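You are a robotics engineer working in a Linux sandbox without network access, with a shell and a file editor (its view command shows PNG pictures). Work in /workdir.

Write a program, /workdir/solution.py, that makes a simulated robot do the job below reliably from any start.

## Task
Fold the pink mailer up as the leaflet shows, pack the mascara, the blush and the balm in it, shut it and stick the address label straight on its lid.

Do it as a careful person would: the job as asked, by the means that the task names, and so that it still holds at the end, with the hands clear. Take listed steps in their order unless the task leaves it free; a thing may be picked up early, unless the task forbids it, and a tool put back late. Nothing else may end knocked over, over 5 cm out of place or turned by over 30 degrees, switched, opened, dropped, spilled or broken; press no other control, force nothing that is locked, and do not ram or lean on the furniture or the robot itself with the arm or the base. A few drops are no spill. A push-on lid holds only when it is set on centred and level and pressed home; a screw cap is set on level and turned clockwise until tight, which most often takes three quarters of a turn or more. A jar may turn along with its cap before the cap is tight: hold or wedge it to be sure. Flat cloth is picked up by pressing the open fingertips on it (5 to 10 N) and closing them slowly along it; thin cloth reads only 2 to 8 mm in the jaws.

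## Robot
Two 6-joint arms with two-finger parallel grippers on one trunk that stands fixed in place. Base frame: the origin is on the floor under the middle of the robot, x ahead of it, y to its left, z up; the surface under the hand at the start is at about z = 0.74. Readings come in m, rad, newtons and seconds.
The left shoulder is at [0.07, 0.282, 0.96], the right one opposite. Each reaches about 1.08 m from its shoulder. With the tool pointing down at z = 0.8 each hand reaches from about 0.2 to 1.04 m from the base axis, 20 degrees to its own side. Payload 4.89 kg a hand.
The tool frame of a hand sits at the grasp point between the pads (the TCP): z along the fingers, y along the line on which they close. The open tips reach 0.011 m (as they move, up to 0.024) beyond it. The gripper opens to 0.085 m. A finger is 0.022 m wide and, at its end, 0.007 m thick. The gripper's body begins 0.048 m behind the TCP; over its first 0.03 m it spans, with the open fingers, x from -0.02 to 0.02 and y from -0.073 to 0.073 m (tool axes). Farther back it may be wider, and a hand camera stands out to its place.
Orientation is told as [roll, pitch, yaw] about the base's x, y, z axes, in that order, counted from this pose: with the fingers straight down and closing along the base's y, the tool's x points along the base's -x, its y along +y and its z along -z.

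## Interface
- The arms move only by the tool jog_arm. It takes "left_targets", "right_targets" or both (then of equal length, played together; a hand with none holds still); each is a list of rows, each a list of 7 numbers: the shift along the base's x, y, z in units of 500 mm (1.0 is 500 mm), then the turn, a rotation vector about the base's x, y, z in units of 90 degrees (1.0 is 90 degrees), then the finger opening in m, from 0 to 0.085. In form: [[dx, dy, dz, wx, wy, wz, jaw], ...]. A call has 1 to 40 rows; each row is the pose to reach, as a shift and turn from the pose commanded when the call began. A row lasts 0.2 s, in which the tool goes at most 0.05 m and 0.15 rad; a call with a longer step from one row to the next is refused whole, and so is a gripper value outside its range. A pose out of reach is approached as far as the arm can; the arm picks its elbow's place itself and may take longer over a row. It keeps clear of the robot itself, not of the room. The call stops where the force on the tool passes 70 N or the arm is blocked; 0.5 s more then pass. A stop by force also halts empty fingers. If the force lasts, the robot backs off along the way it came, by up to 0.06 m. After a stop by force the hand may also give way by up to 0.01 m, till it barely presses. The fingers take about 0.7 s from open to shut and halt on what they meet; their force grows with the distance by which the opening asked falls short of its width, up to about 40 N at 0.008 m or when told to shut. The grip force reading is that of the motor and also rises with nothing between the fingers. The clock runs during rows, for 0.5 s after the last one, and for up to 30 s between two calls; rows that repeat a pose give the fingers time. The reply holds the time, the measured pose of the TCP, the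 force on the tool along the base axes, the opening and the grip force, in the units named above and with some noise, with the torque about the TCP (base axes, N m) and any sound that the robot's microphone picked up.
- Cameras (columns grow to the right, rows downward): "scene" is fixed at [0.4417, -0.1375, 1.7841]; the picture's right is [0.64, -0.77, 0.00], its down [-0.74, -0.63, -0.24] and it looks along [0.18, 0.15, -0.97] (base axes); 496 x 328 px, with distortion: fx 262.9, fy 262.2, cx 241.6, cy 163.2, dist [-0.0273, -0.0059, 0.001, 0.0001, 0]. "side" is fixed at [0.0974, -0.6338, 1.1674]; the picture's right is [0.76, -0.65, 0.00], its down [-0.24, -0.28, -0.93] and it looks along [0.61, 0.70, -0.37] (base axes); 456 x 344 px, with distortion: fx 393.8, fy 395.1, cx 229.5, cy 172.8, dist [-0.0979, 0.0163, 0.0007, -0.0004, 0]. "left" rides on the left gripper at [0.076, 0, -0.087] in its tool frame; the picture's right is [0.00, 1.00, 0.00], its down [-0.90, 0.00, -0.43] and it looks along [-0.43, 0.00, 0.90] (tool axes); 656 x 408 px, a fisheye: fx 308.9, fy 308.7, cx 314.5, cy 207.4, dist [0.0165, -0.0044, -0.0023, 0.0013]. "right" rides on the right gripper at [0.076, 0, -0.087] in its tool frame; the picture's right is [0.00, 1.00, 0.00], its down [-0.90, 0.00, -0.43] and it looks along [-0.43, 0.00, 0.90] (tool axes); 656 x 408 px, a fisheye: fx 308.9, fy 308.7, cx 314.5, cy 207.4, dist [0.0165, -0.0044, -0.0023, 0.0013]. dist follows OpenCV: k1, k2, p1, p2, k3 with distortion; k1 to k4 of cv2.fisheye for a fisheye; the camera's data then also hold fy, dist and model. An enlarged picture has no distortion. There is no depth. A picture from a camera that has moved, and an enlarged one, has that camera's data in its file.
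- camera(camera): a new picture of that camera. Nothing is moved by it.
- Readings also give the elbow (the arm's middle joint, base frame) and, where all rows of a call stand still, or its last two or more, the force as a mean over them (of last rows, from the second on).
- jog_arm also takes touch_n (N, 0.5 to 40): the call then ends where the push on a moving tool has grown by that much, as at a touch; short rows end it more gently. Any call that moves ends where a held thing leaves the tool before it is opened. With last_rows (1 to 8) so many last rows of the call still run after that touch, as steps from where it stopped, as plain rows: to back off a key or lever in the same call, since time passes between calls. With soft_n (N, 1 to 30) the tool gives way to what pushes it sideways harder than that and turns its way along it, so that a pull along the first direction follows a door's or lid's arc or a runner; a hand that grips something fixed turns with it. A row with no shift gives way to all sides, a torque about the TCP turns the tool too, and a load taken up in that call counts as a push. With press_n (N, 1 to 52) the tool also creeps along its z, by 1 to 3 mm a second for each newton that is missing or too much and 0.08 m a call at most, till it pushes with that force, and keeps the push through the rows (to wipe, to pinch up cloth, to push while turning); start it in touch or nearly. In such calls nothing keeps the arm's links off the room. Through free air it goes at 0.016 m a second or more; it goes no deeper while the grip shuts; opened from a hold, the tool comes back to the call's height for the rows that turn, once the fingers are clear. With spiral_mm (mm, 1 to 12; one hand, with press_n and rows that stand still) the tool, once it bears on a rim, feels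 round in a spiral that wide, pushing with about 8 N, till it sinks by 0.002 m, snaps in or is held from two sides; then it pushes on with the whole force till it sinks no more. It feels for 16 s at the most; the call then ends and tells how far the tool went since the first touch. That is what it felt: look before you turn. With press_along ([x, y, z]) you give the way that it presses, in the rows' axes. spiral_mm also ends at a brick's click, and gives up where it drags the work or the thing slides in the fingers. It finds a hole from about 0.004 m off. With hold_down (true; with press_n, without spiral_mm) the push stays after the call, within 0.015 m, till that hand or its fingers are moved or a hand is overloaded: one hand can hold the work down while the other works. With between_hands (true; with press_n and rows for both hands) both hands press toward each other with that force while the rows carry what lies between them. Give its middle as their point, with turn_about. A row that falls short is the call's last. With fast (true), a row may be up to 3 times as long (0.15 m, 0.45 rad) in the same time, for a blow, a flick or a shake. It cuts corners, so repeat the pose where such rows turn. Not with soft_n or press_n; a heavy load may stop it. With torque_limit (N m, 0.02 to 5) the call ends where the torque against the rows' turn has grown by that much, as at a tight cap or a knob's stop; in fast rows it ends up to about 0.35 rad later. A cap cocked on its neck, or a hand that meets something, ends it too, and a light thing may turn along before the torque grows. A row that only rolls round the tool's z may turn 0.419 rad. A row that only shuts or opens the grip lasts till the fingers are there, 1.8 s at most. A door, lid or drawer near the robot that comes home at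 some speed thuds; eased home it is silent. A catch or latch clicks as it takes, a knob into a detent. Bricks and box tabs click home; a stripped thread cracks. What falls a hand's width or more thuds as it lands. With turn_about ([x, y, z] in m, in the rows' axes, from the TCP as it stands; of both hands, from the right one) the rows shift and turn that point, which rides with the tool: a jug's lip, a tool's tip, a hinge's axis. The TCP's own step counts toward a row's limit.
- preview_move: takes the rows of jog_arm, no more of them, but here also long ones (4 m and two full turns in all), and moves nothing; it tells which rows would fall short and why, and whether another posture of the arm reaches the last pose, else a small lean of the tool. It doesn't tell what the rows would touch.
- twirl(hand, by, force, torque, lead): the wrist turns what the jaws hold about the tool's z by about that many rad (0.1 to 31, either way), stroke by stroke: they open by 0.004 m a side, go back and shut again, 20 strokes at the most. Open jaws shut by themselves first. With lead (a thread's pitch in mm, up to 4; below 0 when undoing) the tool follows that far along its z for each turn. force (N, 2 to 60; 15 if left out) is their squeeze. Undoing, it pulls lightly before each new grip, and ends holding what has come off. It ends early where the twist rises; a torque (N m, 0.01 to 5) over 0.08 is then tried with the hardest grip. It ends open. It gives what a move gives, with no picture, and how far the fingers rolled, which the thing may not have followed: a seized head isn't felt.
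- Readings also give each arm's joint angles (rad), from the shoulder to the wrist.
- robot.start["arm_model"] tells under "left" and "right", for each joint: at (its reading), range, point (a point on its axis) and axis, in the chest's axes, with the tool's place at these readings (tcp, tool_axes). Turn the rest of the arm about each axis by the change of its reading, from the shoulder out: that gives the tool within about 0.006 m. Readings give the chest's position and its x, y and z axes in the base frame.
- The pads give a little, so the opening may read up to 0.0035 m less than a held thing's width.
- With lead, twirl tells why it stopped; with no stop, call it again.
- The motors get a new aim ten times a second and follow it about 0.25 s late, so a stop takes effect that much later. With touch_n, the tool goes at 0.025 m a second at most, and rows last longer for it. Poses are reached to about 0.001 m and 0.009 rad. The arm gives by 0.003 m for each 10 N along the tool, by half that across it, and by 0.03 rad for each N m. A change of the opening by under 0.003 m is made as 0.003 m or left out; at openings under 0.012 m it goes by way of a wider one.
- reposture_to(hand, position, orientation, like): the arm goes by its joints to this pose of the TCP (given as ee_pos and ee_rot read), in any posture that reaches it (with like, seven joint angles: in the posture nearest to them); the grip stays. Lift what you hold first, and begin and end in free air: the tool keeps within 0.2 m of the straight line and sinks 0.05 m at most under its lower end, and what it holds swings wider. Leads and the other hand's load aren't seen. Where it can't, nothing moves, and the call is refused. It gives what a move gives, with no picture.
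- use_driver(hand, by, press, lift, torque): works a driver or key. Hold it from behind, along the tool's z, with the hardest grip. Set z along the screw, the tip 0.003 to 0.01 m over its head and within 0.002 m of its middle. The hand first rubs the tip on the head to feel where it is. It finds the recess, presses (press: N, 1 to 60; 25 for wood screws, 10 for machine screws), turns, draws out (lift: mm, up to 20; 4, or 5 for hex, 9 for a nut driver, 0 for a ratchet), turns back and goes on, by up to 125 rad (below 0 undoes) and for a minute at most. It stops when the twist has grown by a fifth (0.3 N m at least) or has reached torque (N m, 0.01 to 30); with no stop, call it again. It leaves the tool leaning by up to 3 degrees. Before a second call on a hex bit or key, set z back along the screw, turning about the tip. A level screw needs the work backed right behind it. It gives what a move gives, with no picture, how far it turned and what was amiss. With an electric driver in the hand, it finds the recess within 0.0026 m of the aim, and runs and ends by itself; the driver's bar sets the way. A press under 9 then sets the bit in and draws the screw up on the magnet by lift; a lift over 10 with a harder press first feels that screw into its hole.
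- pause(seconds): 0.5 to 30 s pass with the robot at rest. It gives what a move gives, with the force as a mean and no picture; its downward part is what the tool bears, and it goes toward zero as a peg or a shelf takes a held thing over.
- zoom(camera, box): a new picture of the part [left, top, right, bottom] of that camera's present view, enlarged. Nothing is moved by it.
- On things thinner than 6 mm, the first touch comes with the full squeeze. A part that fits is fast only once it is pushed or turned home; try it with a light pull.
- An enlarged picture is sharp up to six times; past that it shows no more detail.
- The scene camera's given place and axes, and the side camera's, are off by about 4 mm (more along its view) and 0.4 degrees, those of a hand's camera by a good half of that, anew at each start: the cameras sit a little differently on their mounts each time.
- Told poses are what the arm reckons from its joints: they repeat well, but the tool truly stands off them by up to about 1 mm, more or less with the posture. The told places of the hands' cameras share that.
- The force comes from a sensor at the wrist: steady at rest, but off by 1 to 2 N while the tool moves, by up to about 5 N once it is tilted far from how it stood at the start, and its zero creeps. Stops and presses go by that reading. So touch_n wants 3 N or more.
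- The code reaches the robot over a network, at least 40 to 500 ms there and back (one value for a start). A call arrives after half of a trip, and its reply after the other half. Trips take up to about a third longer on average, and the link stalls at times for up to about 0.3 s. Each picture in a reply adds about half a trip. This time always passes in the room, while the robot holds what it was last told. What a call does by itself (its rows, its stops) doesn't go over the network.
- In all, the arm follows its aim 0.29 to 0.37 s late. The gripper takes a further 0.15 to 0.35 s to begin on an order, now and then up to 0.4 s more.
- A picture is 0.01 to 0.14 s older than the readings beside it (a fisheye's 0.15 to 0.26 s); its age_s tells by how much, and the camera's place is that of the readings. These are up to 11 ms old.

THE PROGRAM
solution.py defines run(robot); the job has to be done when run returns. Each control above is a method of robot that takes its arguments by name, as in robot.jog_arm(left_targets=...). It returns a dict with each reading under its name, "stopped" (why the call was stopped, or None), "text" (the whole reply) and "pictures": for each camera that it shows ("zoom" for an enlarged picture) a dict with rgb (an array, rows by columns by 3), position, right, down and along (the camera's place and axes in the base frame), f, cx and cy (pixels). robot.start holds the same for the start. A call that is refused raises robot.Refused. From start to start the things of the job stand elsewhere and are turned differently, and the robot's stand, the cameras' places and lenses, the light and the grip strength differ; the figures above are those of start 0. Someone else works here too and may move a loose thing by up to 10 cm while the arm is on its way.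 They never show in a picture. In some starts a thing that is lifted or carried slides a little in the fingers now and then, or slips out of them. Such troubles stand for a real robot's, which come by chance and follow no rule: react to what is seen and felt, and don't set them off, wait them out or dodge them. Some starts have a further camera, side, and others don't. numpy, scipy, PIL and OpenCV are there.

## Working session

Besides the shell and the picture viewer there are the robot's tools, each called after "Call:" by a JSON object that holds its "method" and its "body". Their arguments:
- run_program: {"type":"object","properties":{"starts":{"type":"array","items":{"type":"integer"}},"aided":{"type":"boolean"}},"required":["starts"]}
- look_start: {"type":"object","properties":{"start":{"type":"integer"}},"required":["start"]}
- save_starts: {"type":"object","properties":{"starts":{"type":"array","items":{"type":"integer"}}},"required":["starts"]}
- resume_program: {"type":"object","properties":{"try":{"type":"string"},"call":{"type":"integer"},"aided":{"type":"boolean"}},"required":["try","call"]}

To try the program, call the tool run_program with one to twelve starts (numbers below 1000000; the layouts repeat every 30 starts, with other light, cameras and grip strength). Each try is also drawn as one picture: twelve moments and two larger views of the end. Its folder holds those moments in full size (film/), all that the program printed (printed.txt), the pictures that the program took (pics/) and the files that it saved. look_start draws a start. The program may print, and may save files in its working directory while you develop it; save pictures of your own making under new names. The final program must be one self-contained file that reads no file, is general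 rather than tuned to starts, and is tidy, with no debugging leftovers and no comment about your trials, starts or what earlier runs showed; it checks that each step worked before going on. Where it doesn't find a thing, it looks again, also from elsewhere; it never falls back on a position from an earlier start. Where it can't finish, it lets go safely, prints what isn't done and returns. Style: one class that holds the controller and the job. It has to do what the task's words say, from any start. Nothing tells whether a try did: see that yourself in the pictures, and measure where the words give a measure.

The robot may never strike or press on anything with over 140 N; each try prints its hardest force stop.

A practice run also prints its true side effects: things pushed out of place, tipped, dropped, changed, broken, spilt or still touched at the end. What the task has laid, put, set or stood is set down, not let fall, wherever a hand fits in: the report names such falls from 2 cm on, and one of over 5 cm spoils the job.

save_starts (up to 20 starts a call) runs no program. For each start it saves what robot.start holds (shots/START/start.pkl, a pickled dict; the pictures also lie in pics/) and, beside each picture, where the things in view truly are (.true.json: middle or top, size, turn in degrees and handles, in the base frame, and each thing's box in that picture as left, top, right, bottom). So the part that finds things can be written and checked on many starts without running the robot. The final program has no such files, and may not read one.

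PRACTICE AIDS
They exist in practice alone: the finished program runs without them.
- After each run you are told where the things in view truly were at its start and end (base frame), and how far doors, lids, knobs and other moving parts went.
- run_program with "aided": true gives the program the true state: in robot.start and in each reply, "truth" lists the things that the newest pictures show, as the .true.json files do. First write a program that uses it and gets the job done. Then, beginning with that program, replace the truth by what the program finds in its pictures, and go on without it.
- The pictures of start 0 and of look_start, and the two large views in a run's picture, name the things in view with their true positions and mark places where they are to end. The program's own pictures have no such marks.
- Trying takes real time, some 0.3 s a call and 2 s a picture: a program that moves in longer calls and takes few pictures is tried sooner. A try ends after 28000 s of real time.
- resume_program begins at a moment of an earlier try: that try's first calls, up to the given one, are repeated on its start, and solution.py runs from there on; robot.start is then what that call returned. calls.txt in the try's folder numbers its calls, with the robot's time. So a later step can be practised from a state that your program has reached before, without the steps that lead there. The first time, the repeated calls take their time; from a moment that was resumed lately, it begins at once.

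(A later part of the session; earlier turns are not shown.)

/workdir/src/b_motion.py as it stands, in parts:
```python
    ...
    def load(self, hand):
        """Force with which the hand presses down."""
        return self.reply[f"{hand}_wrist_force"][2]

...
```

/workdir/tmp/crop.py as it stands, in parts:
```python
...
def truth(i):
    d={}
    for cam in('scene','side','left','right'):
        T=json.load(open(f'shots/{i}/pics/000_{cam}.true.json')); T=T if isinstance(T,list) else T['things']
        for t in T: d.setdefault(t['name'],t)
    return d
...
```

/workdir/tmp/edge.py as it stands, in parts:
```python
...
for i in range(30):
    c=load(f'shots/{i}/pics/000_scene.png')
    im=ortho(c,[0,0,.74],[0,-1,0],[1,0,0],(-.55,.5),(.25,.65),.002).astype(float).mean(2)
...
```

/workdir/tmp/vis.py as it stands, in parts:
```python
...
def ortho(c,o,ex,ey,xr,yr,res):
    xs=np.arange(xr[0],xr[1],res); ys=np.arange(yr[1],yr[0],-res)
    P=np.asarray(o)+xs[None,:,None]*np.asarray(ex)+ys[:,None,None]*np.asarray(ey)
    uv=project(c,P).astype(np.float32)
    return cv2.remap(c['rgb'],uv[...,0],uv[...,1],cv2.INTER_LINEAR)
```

```bash
cd /workdir; cat exp2.py; ls runs; for r in 027 045 046 047 048 050 052 053; do echo "== $r"; sed -n '/^def run/,$p' runs/${r}_start0/solution.py; done
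```

```text
def E(g): return np.array([0,-np.sin(rad(g)),np.cos(rad(g))])
HINGE=np.array([0,61.5,64.7])
class Job2(Job):
    def axes(s,p,back,side,jaw=None,tip=TIP):
        """tip at p, wrist toward back, camera toward side"""
        z=-unit(back); x=unit(side-z*(side@z)); R=s.M@np.stack([x,np.cross(z,x),z],1)
        return (s.o+s.M@(np.array(p)/1000.)-R[:,2]*tip,R,jaw)
    def tuck(s,h):
        sx=SG[h]
        at=lambda g,t,r=27,j=None:s.axes(HINGE+119*E(g)+r*E(g+t)+sx*45*X,E(g+t),sx*X,j)
        s.move(**{h:[s.pose([sx*200,0,290],cam=-90+sx*45),at(0,0,90,.06),at(0,0,27,.06)]}); s.move(**{h:at(0,0,27,0)},rest=2); s.log('pinched'); s.truth(only='lid tuck')
        for a,b in((0,.4),(.4,.8),(.8,1)):
            s.move(**{h:[at(-55*t,128*t) for t in np.linspace(a,b,5)[1:]]},step=.012); s.log(b); s.truth(only='lid tuck')
        s.look('side',[100,40,340,230])
        s.move(**{h:[at(-55+28*t,128-62*t) for t in np.linspace(0,1,6)[1:]]},step=.015); s.log('back'); s.truth(only='lid tuck')
        s.move(**{h:at(-27,66,27,.03)},rest=2); s.move(**{h:[at(-27,66,85),s.pose([sx*200,0,260],cam=-90+sx*45)]}); s.truth(only='lid tuck')
    def pack(s,h,t,w,x):
        keep=s.o,s.M; yaw=t['yaw']; sx=SG[h]
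        via=s.pose([sx*190,-40,150])
        if t['name']=='balm': yaw=0
        yaw=(yaw+90)%180-90
        s.frame(*t['centre'][:2],yaw-90)
        at=lambda z,j:s.pose([0,0,z],jaw=j/1000,tip=reach(j))
        s.move(**{h:[via,at(150,w+24),at(7,w+24)]}); s.move(**{h:at(7,w-2.5)},rest=3); s.log(f"grip {s.last[h+'_grasp_force']}",[h])
        s.move(**{h:at(140,w-2.5)}); s.o,s.M=keep
        le=abs(x)/55*13; L=(0 if x<0 else 180,le)
        put=lambda z,j:s.pose([x,-3,z],lean=L,jaw=j/1000,tip=reach(j))
        z=2.7+7+w/2*np.sin(rad(le))+0.5
        s.move(**{h:[via,put(140,w-2.5),put(40,w-2.5)]}); s.move(**{h:put(z,w-2.5)},step=0.015,rest=1,touch_n=5); s.log('put',[h])
        s.move(**{h:put(z,w+5)},rest=2); s.move(**{h:[put(130,w+5),via]}); s.log('out',[h])
    def wing(s,h,g,w,out=0,jaw=None,phi=35):
        sx=SG[h]; d=sx*X*np.cos(rad(w))+E(g+90)*np.sin(rad(w)); back=E(g)*np.cos(rad(phi))+d*np.sin(rad(phi))
        return s.axes(HINGE+sx*93*X+72*E(g)+33*d+out*back,back,d,jaw)
    def wings(s,g0=-24):
        both=lambda *a,**k:{h:s.wing(h,*a,**k) for h in SG}
        s.move(**{h:[s.pose([SG[h]*230,0,230],cam=-90+SG[h]*45),s.wing(h,g0,5,70,.05),s.wing(h,g0,5)] for h in SG})
        s.move(**both(g0,5,0,0),rest=2); s.log('pinched'); s.truth(only='lid tuck'); s.look('side',[100,40,340,230])
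        for ws in ((20,35,50),(65,80,90,100)):
            s.move(**{h:[s.wing(h,g0,w) for w in ws] for h in SG}); s.log(ws[-1]); s.truth(only='lid tuck')
        s.look('side',[100,40,340,230])
        for gs in ((-15,-5,5,10),(15,20,25,30),(35,40,45)):
            s.move(**{h:[s.wing(h,g,100) for g in gs] for h in SG},step=.012); s.log(gs[-1]); s.truth(only='lid tuck')
        s.look('side'); print(s.last['left_joint angles'],s.last['right_joint angles'])
        s.move(**both(45,97,0,.014),rest=3); s.log('open'); s.truth(only='lid tuck')
        s.move(**both(45,97,60)); s.log('out'); s.truth(only='lid tuck')
        s.move(**{h:s.pose([SG[h]*170,-100,220]) for h in SG}); s.truth(only='lid tuck'); s.look('side',[100,40,340,230])
        s.last=s.robot.pause(seconds=20); s.look('scene'); s.truth(only='lid tuck')
    def vee(s,g,t,out=0,a=35,x=25,more=0):
        c=HINGE+119*E(g)+x*X; p1=c-a*E(g)-1.5*E(g+90); p2=c+a*E(g+t)-1.5*E(g+t+90); back=E(g+t/2-90)
        j=np.linalg.norm(p2-p1)+more
        return s.axes((p1+p2)/2+out*back+more/2*unit(p2-p1),back,X,j/1000,reach(j))
    def shut(s,G=37):
        s.move(**{h:[s.wing(h,g,100) for g in (33,G)] for h in SG},step=.012); s.log(G); s.truth(only='lid tuck')
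        s.move(right=s.wing('right',G,96,0,.016),rest=2); s.log('open'); s.look('scene'); s.truth(only='lid tuck')
        s.move(right=[s.wing('right',G,96,45),s.pose([150,-70,200],lean=(-90,30)),s.pose([110,-30,250],cam=-45),s.vee(G,65,60),s.vee(G,65,0)]); s.log('vee'); s.look('side',[100,40,340,230]); s.truth(only='lid tuck')
        s.move(left=s.wing('left',G,96,0,.016),rest=2); s.log('open'); s.truth(only='lid tuck')
        s.move(left=[s.wing('left',G,96,45),s.pose([-190,-80,170],lean=(-90,30))]); s.log('out'); s.look('side',[100,40,340,230]); s.truth(only='lid tuck')
        for gt in (((42,68),(47,74),(52,84)),((55,95),(57,105),(59,112)),((62,112),(65,112),(68,110))):
            s.move(right=[s.vee(g,t) for g,t in gt],step=.01); s.log(gt[-1],['right']); s.look('side',[100,80,300,250]); s.truth(only='lid tuck')
    def home(s):
        def one(g,j,le):
            p=HINGE+84*E(g)+25*X-1.5*E(g+90); back=E(le)
            return s.axes(p+j/2*E(le+90),back,X,j/1000,reach(j))
        s.move(right=s.vee(71,106),step=.01); s.truth(only='lid tuck')
        s.move(right=[one(72,55,25),one(74,64,12)],step=.01); s.log(74,['right']); s.truth(only='lid tuck')
        for g in (80,86,89,91,93):
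            s.move(right=one(g,64,0),step=.006); s.log(g,['right']); s.truth(only='lid tuck')
        s.look('side',[100,80,300,250])
        s.move(right=[s.shift('right',[0,0,40]),s.pose([190,-40,220])]); s.look('side',[100,80,300,250]); s.truth(only='lid tuck')
        s.last=s.robot.pause(seconds=20); s.look('scene'); s.truth(only='lid tuck')
    def lab(s,tag=''):
        for t in s.last['truth']:
            if t['name']=='address label': print('  ',tag,'label',np.round(s.M.T@(np.array(t['centre'])-s.o)*1000),t['yaw'],t['tilt'],t['size'],t['foot_top_z'])
def run(robot):
    s=Job2(robot); s.frame(.641,.06,-90)
    pr=lambda x,y,z:s.pose([x,y,z],cam=-90,jaw=0)
    s.move(left=[s.shift('left',[0,0,15]),pr(0,40,85)],right=s.pose([260,-60,200]))
    for y in (40,10,-20,-38):
        s.move(left=[pr(0,y,78),pr(0,y,70)])
        for z in (65,62,59,56,53,50):
            s.move(left=pr(0,y,z),step=.003); s.log(f'{y} {z}',['left']); s.truth(only='lid tuck')
            if s.force('left')[2]>11: break
        s.move(left=pr(0,y,78)); s.truth(only='lid tuck'); s.lab()
    s.move(left=s.pose([-230,-40,200])); s.look('side',[100,80,300,250]); s.lab(); s.truth(only='lid')
    s.look('scene',[160,100,270,200])
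003_start0
004_start0
005_start0
006_start0
007_start0
008_start0
009_start0
010_start0
011_start0
012_start0
013_start0
014_start0
015_start0
016_start0
017_start0
018_start0
019_start0
020_start0
021_start0
022_start0
023_start0
024_start0
025_start0
026_start0
027_start0
028_start0
029_start0
030_start0
031_start0
032_start0
033_start0
034_start0
035_start0
036_start0
037_start0
038_start0
039_start0
040_start0
041_start0
042_start0
043_start0
044_start0
045_start0
046_start0
047_start0
048_start0
049_start0
050_start0
051_start0
052_start0
053_start0
== 027
def run(robot):
    s=Job(robot); s.loc()
    s.back2()
    s.move(left=s.pose([-100,0,260]),right=[s.shift('right',[0,0,30]),s.pose([200,0,90],lean=(0,40))])
    for h in('right','left'):
        s.loc(); s.press(OTHER[h],-SG[h]*30,15,20)
        s.ear(h,-1,69); s.ear(h,1,65); s.look('side',[80,130,280,280])
        if h=='right': s.move(left=[s.shift('left',[0,0,90]),s.pose([-200,0,100],lean=(180,40))])
== 045
def run(robot):
    s=Job(robot); s.frame(.460,.092,-88)
    s.over('right')
    s.move(left=s.shift('left',[0,0,110]))
    s.upright('left')
    if s.roll('right'): return
    s.seat('right'); s.loc()
    if [t['now'] for t in s.last['truth'] if 'right wall top' in t['name']][0]<80: return
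    s.move(left=s.pose([-220,-20,190],lean=(180,30)),right=[s.shift('right',[0,0,30],0),s.pose([90,-20,140],cam=-45)])
    s.press('right',30,-5,25,cam=0); s.loc(); s.truth()
    s.over('left'); s.roll('left') or s.seat('left')
== 046
def run(robot):
    s=Job(robot); s.loc(); T={t['name']:t for t in s.last['truth']}; print([ (k,v['size']) for k,v in T.items() if 'pink' not in k])
    s.move(right=s.pose([230,-20,200]))
    s.pinch('left'); s.carry('left',0.64,0.06,-90)
    s.move(left=s.shift('left',[0,0,0],.035),rest=2); s.move(left=s.shift('left',[0,0,110])); s.loc(); s.truth()
    s.pack('left',dict(name='blush',centre=[.52,.375],yaw=-165),44,-4)
    s.pack('left',dict(name='mascara',centre=[.802,.377],yaw=-144),32,-55)
    s.move(left=s.pose([-230,-20,200]))
    s.pack('right',dict(name='balm',centre=[.535,-.276],yaw=0),44,54)
    s.look('right'); s.truth(); print([(t['name'],t['centre']) for t in s.last['truth'] if 'pink' not in t['name']])
== 047
def run(robot):
    s=Job2(robot); s.loc(); s.jaw['left']=0
    s.tuck('right')
    s.move(left=s.shift('left',[0,0,0],.035),rest=2); s.move(left=s.shift('left',[0,0,110])); s.loc(); s.truth()
    s.pack('left',dict(name='blush',centre=[.52,.375],yaw=-165),44,-4)
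    s.pack('left',dict(name='mascara',centre=[.802,.377],yaw=-144),32,-55)
    s.move(right=s.pose([190,-40,200]))
    s.pack('right',dict(name='balm',centre=[.535,-.276],yaw=0),44,54)
    s.look('scene',[150,90,300,210]); s.truth(); print([(t['name'],t['centre']) for t in s.last['truth'] if 'pink' not in t['name']])
== 048
def run(robot):
    s=Job2(robot); s.loc(); s.wings()
== 050
def run(robot):
    s=Job2(robot); s.frame(.641,.059,-90); s.home()
    T={t['name']:t for t in s.last['truth']}; print(T.get('address label'),T.get('label feeder'))
    s.frame(.731,-.249,-53)
    s.move(right=s.pose([0,-110,170],cam=90-180,lean=(-90,35),jaw=.085)); s.look('right')
    s.move(right=s.pose([0,-130,110],cam=90-180,lean=(-90,55),jaw=.085)); s.look('right'); s.look('side',[300,140,456,280])
== 052
def run(robot):
    s=Job2(robot); s.frame(.731,-.249,-53)
    at=lambda y,z,j=None,le=65:s.pose([0,y,z],cam=0,lean=(-90,le),jaw=j)
    s.move(right=[at(-90,130,.03,50),at(-70,80),at(-35,80)]); s.log('at',['right'])
    s.move(right=at(-35,80,0),rest=2); s.log('pinch',['right']); s.look('side'); s.lab()
    for y,z in((-38,88),(-45,105),(-65,150)):
        s.move(right=at(y,z),step=.008,carrying=True); s.log('pull',['right']); s.look('scene'); s.lab()
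    s.frame(.641,.06,-90)
    pr=lambda x,y,z:s.pose([x,y,z],cam=180,lean=(140,25),jaw=0)
    s.move(right=[at(-25,150),at(-22,118)],left=s.pose([-150,20,110],cam=180,lean=(180,30),jaw=0),carrying=True); s.look('left'); s.lab()
    for y,z in((-25,105),(-31,90),(-34,76)):
        s.move(right=at(y,z),step=.008,carrying=True); s.log('lay',['right']); s.look('left'); s.lab()
    s.move(left=[pr(-60,35,100),pr(0,35,85),pr(0,35,74)]); s.move(left=pr(0,35,58),step=.004,touch_n=6); s.log('press'); s.look('side'); s.lab(); s.truth(only='lid')
    s.move(right=at(-31,82,.013),rest=2); s.log('open'); s.look('scene');s.lab()
    s.move(right=at(-60,82),step=.006); s.log('out'); s.look('right'); s.lab()
    s.move(right=[at(-100,110),s.pose([190,-40,200])]); s.look('side',[100,80,300,250]); s.lab(); s.truth(only='lid')
== 053
def run(robot):
    s=Job2(robot); s.frame(.641,.06,-90)
    pr=lambda x,y,z:s.pose([x,y,z],cam=-90,jaw=0)
    s.move(left=[s.shift('left',[0,0,15]),pr(0,40,85)],right=s.pose([260,-60,200]))
    for y in (40,10,-20,-38):
        s.move(left=[pr(0,y,78),pr(0,y,70)])
        for z in (65,62,59,56,53,50):
            s.move(left=pr(0,y,z),step=.003); s.log(f'{y} {z}',['left']); s.truth(only='lid tuck')
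            if s.force('left')[2]>11: break
        s.move(left=pr(0,y,78)); s.truth(only='lid tuck'); s.lab()
    s.move(left=s.pose([-230,-40,200])); s.look('side',[100,80,300,250]); s.lab(); s.truth(only='lid')
    s.look('scene',[160,100,270,200])
```

```bash
cd /workdir; for r in 024 025 026 043 044 049; do echo "== $r"; sed -n '/^def run/,$p' runs/${r}_start0/solution.py; done; cat runs/045_start0/printed.txt | cut -c1-200; cat tmp/crop.py tmp/m.py tmp/arm.py tmp/vis.py; ls tmp | head -50; nproc
```

```text
== 024
def run(robot):
    s=Job(robot); s.loc()
    s.move(left=s.pose([-85,30,110]))
    s.slide(EDGE-0.04,0.09,-90,at=(0,90)); s.loc()
    s.back()
== 025
def run(robot):
    s=Job(robot); s.loc()
    s.move(left=s.pose([-85,30,110]))
    s.slide(EDGE+0.004,0.09,-90,at=(0,70)); s.loc()
    s.back()
== 026
def run(robot):
    s=Job(robot); s.loc()
    s.back()
== 043
def run(robot):
    s=Job(robot); s.loc()
    s.move(left=s.pose([-220,-20,170],lean=(180,30)),right=[s.shift('right',[0,0,30],0),s.pose([90,-20,140],cam=-45)])
    s.press('right',30,-5,25,cam=0); s.log(); s.loc(); s.truth()
    s.lift('left'); s.crease('left'); s.roll('left') or s.seat('left')
== 044
def run(robot):
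    s=Job(robot); s.loc()
    s.lift('left',95); s.move(left=[s.liftp('left',a) for a in (70,50,30)]+[s.pose([-230,-30,160],lean=(180,30))]); s.truth()
    s.move(right=[s.shift('right',[0,0,90]),s.pose([200,-30,140],lean=(0,40))],left=s.pose([-100,0,170],cam=-135))
    s.press('left',-35,5,15,cam=180)
    s.lift('right'); s.crease('right'); s.nudge('right')
    s.move(left=s.shift('left',[0,0,120])); s.loc()
    s.upright('left'); s.truth()
    if s.roll('right',True): return
    s.seat('right'); s.loc()
    s.move(left=s.pose([-220,-20,170],lean=(180,30)),right=[s.shift('right',[0,0,30],0),s.pose([90,-20,140],cam=-45)])
    s.press('right',30,-5,25,cam=0); s.loc(); s.truth()
    s.roll('left',False) or s.seat('left')
== 049
def run(robot):
    s=Job2(robot); s.frame(.641,.059,-90); s.shut()
over t=199 L[-34.6,5.8,5.2] F[1.0,-3.4,23.8] w0.0 R[92.1,-14.6,72.1] F[0.8,-1.3,3.1] w64.4
   M460,92,-88 RWtop=38 RIwall=38 ROwall=93 Bwall=61 LOwall=40 Fwall=66
RESUME
upright t=209 L[-101.1,0.6,43.7] F[-1.6,-0.7,9.4] w28.4
   M460,93,-88 RWtop=41 RIwall=39 LOwall=27 ROwall=90 LWtop=1
125 g0.8 t=212 R[78.7,-22.5,32.4] F[0.1,-1.0,1.8] w51.2
   M460,93,-89 RIwall=39 RWtop=86 ROwall=90 LOwall=24 LWtop=1
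RESUME
164 g4.8 t=217 R[91.3,-27.4,11.9] F[-3.9,-0.4,2.6] w26.7
   M459,92,-88 RIwall=63 ROwall=89 RWtop=98 LOwall=25 LWtop=1
180 g9.6 t=218 R[100.5,-27.4,14.1] F[0.5,-0.8,3.1] w12.0
   M459,90,-88 RIwall=108 ROwall=90 RWtop=70 LOwall=22 LWtop=1
sq g26.8 t=220 R[101.1,-27.5,14.0] F[1.0,0.3,2.9] w9.2
   M459,91,-88 RIwall=109 ROwall=90 RWtop=71 LOwall=23 LWtop=1
above t=225 L[100.9,30.1,80.5] F[-1.1,0.2,-2.1] w0.0 R[100.3,-27.9,13.9] F[-1.7,-0.2,2.8] w9.2
63 t=227 L[100.3,31.0,71.2] F[-0.4,-0.3,15.2] w0.0 R[100.2,-27.8,13.9] F[-0.6,1.1,2.8] w9.2
   M459,91,-88 RIwall=109 ROwall=90 RWtop=71 Bwall=84 Fwall=88
58 t=228 L[100.2,30.9,70.3] F[-1.1,1.5,27.1] w0.0 R[100.4,-27.8,13.7] F[-0.7,1.8,1.2] w9.2
   M459,91,-88 RIwall=106 ROwall=90 RWtop=74 Bwall=84 Fwall=88
open t=230 R[100.1,-28.2,12.9] F[0.0,0.0,-0.2] w25.2 heard: click,click
   M459,91,-88 RIwall=92 ROwall=90 RWtop=89 Bwall=84 Fwall=86
   M460,91,-89 RWtop=88 LLwing=12 RFear=90 RIwall=91 ROwall=90 RBear=90 lid=-2 Tflap=1 LFear=76
   M460,91,-89 RIwall=91 ROwall=90 RFear=90 RWtop=88 Fwall=86 RBear=90 Bwall=85 lid=-2 LFear=76
over t=247 L[-91.7,-14.6,73.5] F[-2.1,-0.6,1.8] w64.8 R[30.3,-4.7,6.8] F[0.8,-5.2,24.7] w0.0
   M460,91,-89 LWtop=60 LIwall=13 RIwall=91 ROwall=90 LOwall=90 RWtop=88 Fwall=87
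125 g1.2 t=250 L[-78.4,-22.3,34.4] F[-0.7,0.4,3.1] w51.9
   M460,91,-89 LIwall=21 LWtop=99 LOwall=90 RIwall=91 ROwall=90 RWtop=88 Fwall=87
RESUME
164 g6.6 t=254 L[-91.8,-27.9,13.2] F[-1.1,-0.3,4.8] w26.5
   M460,91,-89 LIwall=64 LOwall=89 LWtop=98 RIwall=91 ROwall=90 RWtop=88 Fwall=87
180 g11.9 t=256 L[-98.4,-27.7,14.7] F[5.2,0.0,4.6] w13.6
   M460,91,-89 LIwall=105 LOwall=90 LWtop=70 RIwall=91 ROwall=90 RWtop=88 Fwall=87
sq g12.7 t=258 L[-100.5,-27.7,14.8] F[-1.3,-0.2,4.5] w9.2
   M460,91,-89 LIwall=109 LOwall=90 LWtop=71 RIwall=91 ROwall=90 RWtop=88 Fwall=87
above t=263 L[-100.6,-27.3,14.6] F[-2.2,1.2,5.2] w9.7 R[-99.8,29.2,70.1] F[2.5,-1.1,2.9] w0.0
63 t=265 L[-101.4,-27.2,13.7] F[-6.3,1.4,2.1] w10.4 R[-98.0,30.5,55.3] F[5.8,0.2,5.3] w0.0 heard: click,click
   M466,94,-86 tilt1 LIwall=98 LOwall=90 LWtop=82 Bwall=87 Fwall=88
58 t=266 L[-101.4,-27.2,13.7] F[-6.0,1.2,2.4] w10.4 R[-98.8,30.0,50.4] F[6.0,-0.3,5.1] w0.0
   M467,94,-86 LIwall=98 LOwall=90 LWtop=82 Bwall=88 Fwall=88 RIwall=91
open t=270 L[-103.8,-27.4,13.6] F[-0.2,-0.2,-0.3] w24.8
   M469,98,-85 LIwall=97 LOwall=90 LWtop=82 Bwall=89 Fwall=89 RIwall=91
   M469,98,-85 LWtop=82 RWtop=88 LLwing=12 LFear=90 LIwall=97 LOwall=90 LBear=90 RIwall=91 lid=-2
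import sys; sys.path.insert(0,'tmp')
from vis import *
def truth(i):
    d={}
    for cam in('scene','side','left','right'):
        T=json.load(open(f'shots/{i}/pics/000_{cam}.true.json')); T=T if isinstance(T,list) else T['things']
        for t in T: d.setdefault(t['name'],t)
    return d
if __name__=='__main__':
    rows=[]
    for k in range(2):
      for cam in('scene','right','side'):
        ims=[]
        for i in range(15*k,15*k+15):
            c=load(f'shots/{i}/pics/000_{cam}.png'); t=truth(i)['balm']['centre']
            im=ortho(c,[t[0],t[1],.756],[0,-1,0],[1,0,0],(-.045,.045),(-.045,.045),.001)[:90,:90].copy()
            cv2.putText(im,str(i),(2,12),0,.4,(255,255,0),1); ims.append(im)
        rows.append(np.hstack(ims))
    cv2.imwrite('tmp/a.png',np.vstack(rows)[:,:,::-1])
import sys,glob,cv2,numpy as np,os
# usage: m.py [run|last] pattern cols size
run=sys.argv[1]
if run=='last': run=sorted(glob.glob('runs/*'),key=lambda p:int(os.path.basename(p).split('_')[0]))[-1]
else: run=glob.glob(f'runs/{int(run):03d}_*')[0]
f=[]
for pat in sys.argv[2].split(','): f+=glob.glob(f'{run}/{pat}')
f=sorted(x for x in f if '/000_' not in x)
cols=int(sys.argv[3]); w=int(sys.argv[4])
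if len(sys.argv)>5: f=eval('f['+sys.argv[5]+']')
ims=[]
for x in f:
    im=cv2.imread(x); k=w/im.shape[1]; im=cv2.resize(im,None,fx=k,fy=k,interpolation=cv2.INTER_AREA)[:,:w]
    if im.mean()<110: im=cv2.convertScaleAbs(im,alpha=min(1.8,115/im.mean()))
    cv2.putText(im,os.path.basename(x)[:-4],(4,16),0,.5,(0,255,255),1); ims.append(im)
h=max(i.shape[0] for i in ims)
ims=[cv2.copyMakeBorder(i,0,h-i.shape[0],0,w-i.shape[1],0) for i in ims]
while len(ims)%cols: ims.append(np.zeros_like(ims[0]))
cv2.imwrite('tmp/a.png',np.vstack([np.hstack(ims[i:i+cols]) for i in range(0,len(ims),cols)]))
print(run,len(f))
import pickle,numpy as np
from scipy.spatial.transform import Rotation as Rot
from scipy.optimize import least_squares
S=pickle.load(open('/workdir/shots/0/start.pkl','rb'))
def fk(h,q):
    m=S['arm_model'][h]; R=np.eye(3); t=np.array(S['chest position']); pts=[]; axs=[]
    for i in range(7):
        p=np.array(m['point'][i]); a=np.array(m['axis'][i]); pts.append(R@p+t); axs.append(R@a)
        Q=Rot.from_rotvec(a*(q[i]-m['at'][i])).as_matrix(); t=t+R@(p-Q@p); R=R@Q
    return R@np.array(m['tcp'])+t,R@np.array(m['tool_axes']).T,np.array(pts),np.array(axs)
IDX=[0,1,3,4,5,6]
def ik(h,p,R,q0=None):
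    m=S['arm_model'][h]; q=np.array(m['at'] if q0 is None else q0,float); rg=np.array(m['range'])[IDX]
    def res(x):
        q[IDX]=x; P,Q,_,_=fk(h,q); return np.r_[(P-p)*5,Rot.from_matrix(Q@R.T).as_rotvec()]
    r=least_squares(res,np.clip(q[IDX],rg[:,0]+1e-3,rg[:,1]-1e-3),bounds=(rg[:,0],rg[:,1])); q[IDX]=r.x
    return q,np.linalg.norm(r.fun)
if __name__=='__main__':
    np.set_printoptions(precision=3,suppress=True)
    for h,q in(('left',[0.45, 1.007, 0.0, 2.066, 4.398, 2.103, 0.253]),('right',[0.67, 1.025, 0.0, 1.827, 4.121, 2.318, 0.298])):
        p,R,pts,axs=fk(h,q); print(h,p,np.degrees(np.arccos(-R[2,2]))); print(pts[3:])
import numpy as np, cv2, json
def load(f):
    c=json.load(open(f[:-4]+'.json')); c={k:(np.array(v) if isinstance(v,list) else v) for k,v in c.items()}
    c['rgb']=cv2.imread(f)[:,:,::-1].copy(); return c
def project(c,P):
    d=P-c['position']
    x=d@c['right'];y=d@c['down'];z=d@c['along']
    m=c.get('model'); fy=c.get('fy',c['f'])
    if m=='fisheye':
        r=np.hypot(x,y); t=np.arctan2(r,z); k=c['dist']; t2=t*t
        s=t*(1+t2*(k[0]+t2*(k[1]+t2*(k[2]+t2*k[3]))))/np.maximum(r,1e-9)
        u,v=x*s,y*s
    else:
        z=np.maximum(z,1e-3);u,v=x/z,y/z
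        if m=='radial':
            k1,k2,p1,p2,k3=c['dist'];r2=np.minimum(u*u+v*v,2);g=1+r2*(k1+r2*(k2+r2*k3))
            u,v=u*g+2*p1*u*v+p2*(r2+2*u*u),v*g+p1*(r2+2*v*v)+2*p2*u*v
    return np.stack([c['f']*u+c['cx'],fy*v+c['cy']],-1)
def ortho(c,o,ex,ey,xr,yr,res):
    xs=np.arange(xr[0],xr[1],res); ys=np.arange(yr[1],yr[0],-res)
    P=np.asarray(o)+xs[None,:,None]*np.asarray(ex)+ys[:,None,None]*np.asarray(ey)
    uv=project(c,P).astype(np.float32)
    return cv2.remap(c['rgb'],uv[...,0],uv[...,1],cv2.INTER_LINEAR)
a.png
arm.py
b.png
blank.png
col.py
crop.py
edge.py
lay.py
lib0.py
m.py
m0.png
m1.png
mont.py
o1.py
t1.py
vis.py
2
```

```bash
cd /workdir; python3 - <<'E'
import sys; sys.path.insert(0,'tmp')
from crop import truth
import numpy as np
for i in range(30):
    T=truth(i)
    o=[]
    for n in ('pink mailer','mascara','blush','balm','address label'):
        t=T[n]; o.append(f"{n[-5:]}({t['centre'][0]*1000:.0f},{t['centre'][1]*1000:.0f},{t['yaw']:.0f})")
    if i==0: print(list(T))
    l=[t for n,t in T.items() if 'leaflet' in n]
    if l: t=l[0]; o.append(f"leaf({t['centre'][0]*1000:.0f},{t['centre'][1]*1000:.0f})")
    print(i,' '.join(o))
print(truth(0)['address label']); print([t for n,t in truth(0).items() if 'leaflet' in n or 'feeder' in n])
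E
```

```text
['pink mailer', 'mascara', 'pink mailer inside', 'blush', 'balm', 'address label', 'pink mailer left inner wall', 'pink mailer left wall top', 'pink mailer left back ear', 'pink mailer left outer wall', 'pink mailer right inner wall', 'pink mailer right wall top', 'label feeder', 'pink mailer left lid wing', 'pink mailer right outer wall', 'pink mailer left front ear']
0 ailer(607,121,-96) scara(802,377,-144) blush(520,375,-165) balm(535,-276,145) label(731,-249,-53)
1 ailer(752,17,123) scara(756,293,-14) blush(550,418,-144) balm(738,-245,114) label(805,-353,-103)
2 ailer(604,98,149) scara(673,441,66) blush(529,327,-167) balm(536,-313,31) label(728,-235,-77)
3 ailer(634,9,116) scara(621,385,121) blush(484,336,-98) balm(516,-283,-41) label(807,-313,-108)
4 ailer(557,112,-124) scara(798,380,-70) blush(799,233,-106) balm(489,-364,-41) label(711,-356,-73)
5 ailer(664,93,65) scara(514,380,-153) blush(653,372,-147) balm(458,-151,-155) label(681,-284,-86)
6 ailer(673,83,-108) scara(878,266,55) blush(586,351,-16) balm(716,-193,128) label(684,-326,-91)
7 ailer(605,98,-76) scara(707,441,147) blush(591,453,127) balm(851,-101,-100) label(653,-345,-76)
8 ailer(785,-1,154) scara(761,312,-66) blush(564,341,-134) balm(664,-390,146) label(743,-376,-86)
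9 ailer(518,46,-108) scara(715,202,91) blush(643,374,132) balm(565,-385,175) label(766,-331,-99)
10 ailer(586,14,-116) scara(818,243,-50) blush(672,367,123) balm(546,-381,-7) label(670,-381,-101)
11 ailer(783,73,68) scara(744,316,164) blush(738,401,85) balm(734,-305,56) label(863,-256,-74)
12 ailer(632,118,-83) scara(597,447,-145) blush(753,364,-148) balm(639,-183,-3) label(618,-328,-119)
13 ailer(546,97,-108) scara(740,313,124) blush(475,353,41) balm(487,-218,-38) label(580,-310,-70)
14 ailer(658,11,-69) scara(836,354,80) blush(606,342,-39) balm(866,-134,-162) label(772,-293,-107)
15 ailer(570,20,-120) scara(815,411,126) blush(793,190,-176) balm(601,-296,-73) label(701,-328,-60)
16 ailer(621,57,-134) scara(703,435,-174) blush(521,284,-148) balm(532,-201,-155) label(849,-274,-78)
17 ailer(538,89,-114) scara(522,401,87) blush(781,501,50) balm(580,-165,158) label(619,-312,-71)
18 ailer(716,-27,-77) scara(728,392,-115) blush(868,294,59) balm(567,-229,-127) label(647,-380,-55)
19 ailer(576,80,-110) scara(752,288,-107) blush(836,269,-91) balm(534,-280,15) label(686,-251,-110)
20 ailer(752,-10,-8) scara(571,256,-133) blush(727,418,-100) balm(652,-186,-170) label(795,-276,-117)
21 ailer(662,45,51) scara(645,491,-153) blush(594,351,-115) balm(699,-305,89) label(789,-241,-64)
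22 ailer(750,125,126) scara(831,341,-161) blush(700,403,153) balm(666,-162,-19) label(719,-381,-94)
23 ailer(588,10,-74) scara(717,292,88) blush(553,312,20) balm(461,-260,171) label(571,-328,-109)
24 ailer(607,42,-91) scara(620,411,6) blush(899,262,-4) balm(575,-269,-133) label(811,-346,-82)
25 ailer(625,84,-151) scara(763,361,-84) blush(465,253,-10) balm(513,-349,111) label(743,-282,-74)
26 ailer(670,67,-153) scara(652,350,84) blush(554,237,-162) balm(559,-331,6) label(794,-365,-56)
27 ailer(654,20,-93) scara(829,287,112) blush(638,375,-134) balm(638,-304,2) label(786,-299,-59)
28 ailer(612,21,-58) scara(826,363,111) blush(582,291,-34) balm(482,-326,8) label(579,-341,-112)
29 ailer(695,11,-137) scara(613,328,-71) blush(798,270,-41) balm(628,-225,-116) label(739,-312,-97)
{'name': 'address label', 'centre': [0.731, -0.249, 0.815], 'size': [0.091, 0.096, 0.0], 'yaw': -53.0, 'tilt': 0, 'foot_top_z': [0.814, 0.816], 'box': [304, 175, 328, 201]}
[{'name': 'label feeder', 'centre': [0.759, -0.229, 0.777], 'size': [0.12, 0.118, 0.075], 'yaw': -53.0, 'tilt': 0, 'foot_top_z': [0.74, 0.815], 'box': [310, 164, 331, 195]}]
```

```bash
cd /workdir; cat tmp/lay.py; cat tmp/edge.py | head -40; cat > tmp/lay2.py <<'E'
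import sys; sys.path.insert(0,'tmp')
from crop import *
ims=[]
for i in range(30):
    c=load(f'shots/{i}/pics/000_scene.png')
    im=ortho(c,[0,0,.74],[0,-1,0],[1,0,0],(-.72,.6),(.3,1.12),.0044).copy()
    im=cv2.convertScaleAbs(im,alpha=140/np.percentile(im,70))
    cv2.putText(im,str(i),(2,14),0,.5,(255,255,0),1); ims.append(im)
cv2.imwrite('tmp/a.png',np.vstack([np.hstack(ims[i:i+5]) for i in range(0,30,5)])[:,:,::-1])
E
python3 tmp/lay2.py
```

```text
import cv2, numpy as np, pickle, json, sys
sys.path.insert(0,'tmp'); from vis import *
ims=[]
for s in range(30):
    c=load(f'shots/{s}/pics/000_scene.png')
    im=ortho(c,[0,0,.74],np.array([0,-1.,0]),np.array([1.,0,0]),(-.7,.7),(.25,1.2),.004)[:,:,::-1].copy()
    im=cv2.convertScaleAbs(im,alpha=120/im.mean())
    T={}
    for k in ['scene','left','right','side']:
        try:
            for t in json.load(open(f'shots/{s}/pics/000_{k}.true.json'))['things']: T[t['name']]=t
        except: pass
    def px(p): return (int((-p[1]+.7)/.004),int((1.2-p[0])/.004))
    half=[(0,-124),(100,-124),(133,-120),(157,-106),(157,-64),(167,-63),(167,-58),(234,-56),(234,56),(167,58),(167,63),(157,64),(157,106),(133,120),(93,127),(120,138),(146,178),(146,219),(93,237),(87,244),(87,290),(70,301),(0,301)]
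    out=half+[(-x,y) for x,y in half[::-1]]
    def poly(t,pts,col):
        a=np.radians(t['yaw']);R=np.array([[np.cos(a),-np.sin(a)],[np.sin(a),np.cos(a)]])
        cv2.polylines(im,[np.array([px(np.array(t['centre'][:2])+R@np.array(p)/1000) for p in pts])],True,col,1)
    poly(T['pink mailer'],out,(255,0,255))
    for n,col in(('mascara',(0,128,255)),('blush',(0,255,0)),('balm',(255,0,0)),('label feeder',(0,0,255)),('address label',(0,255,255))):
        if n in T:
            a,b=np.array(T[n]['size'][:2])*500; poly(T[n],[(a,b),(a,-b),(-a,-b),(-a,b)],col)
    cv2.putText(im,f"{s} {T['pink mailer']['yaw']:.0f}",(5,20),0,.6,(0,255,255),2)
    ims.append(im)
cv2.imwrite('tmp/a.png',np.vstack([np.hstack(ims[i*5:i*5+5]) for i in range(6)]))
import sys; sys.path.insert(0,'tmp')
from crop import *
out=[]
for i in range(30):
    c=load(f'shots/{i}/pics/000_scene.png')
    im=ortho(c,[0,0,.74],[0,-1,0],[1,0,0],(-.55,.5),(.25,.65),.002).astype(float).mean(2)
    g=np.median(im[:-2]-im[2:],1); k=g.argmax(); e=.65-(k+1)*.002
    im2=ortho(c,[0,0,.74],[0,-1,0],[1,0,0],(-.85,-.45),(e+.02,e+.55),.002).astype(float)[...,2]
    g2=np.median(im2[:,2:]-im2[:,:-2],0); l=.85-(g2.argmax()+1)*.002
    T=truth(i); lf=T.get('leaflet',{}); fd=np.array(T['address label']['centre'])
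    print(i,f"edge {e:.3f} g{g[k]:.0f} left {l:.3f} leaflet {lf.get('centre')} {lf.get('yaw')} rel {lf.get('centre',[0])[0]-e:.2f} label rel {fd[0]-e:.2f},{fd[1]:.2f} cam {np.round(c['position'][:2],2)}")
print(T['leaflet'] if 'leaflet' in T else truth(0).get('leaflet'))
ims=[]
for i in(1,25,27,22):
    c=load(f'shots/{i}/pics/000_side.png'); im=c['rgb'].copy()
    ims.append(im[:300,:340])
cv2.imwrite('tmp/a.png',np.hstack(ims)[:,:,::-1])
```

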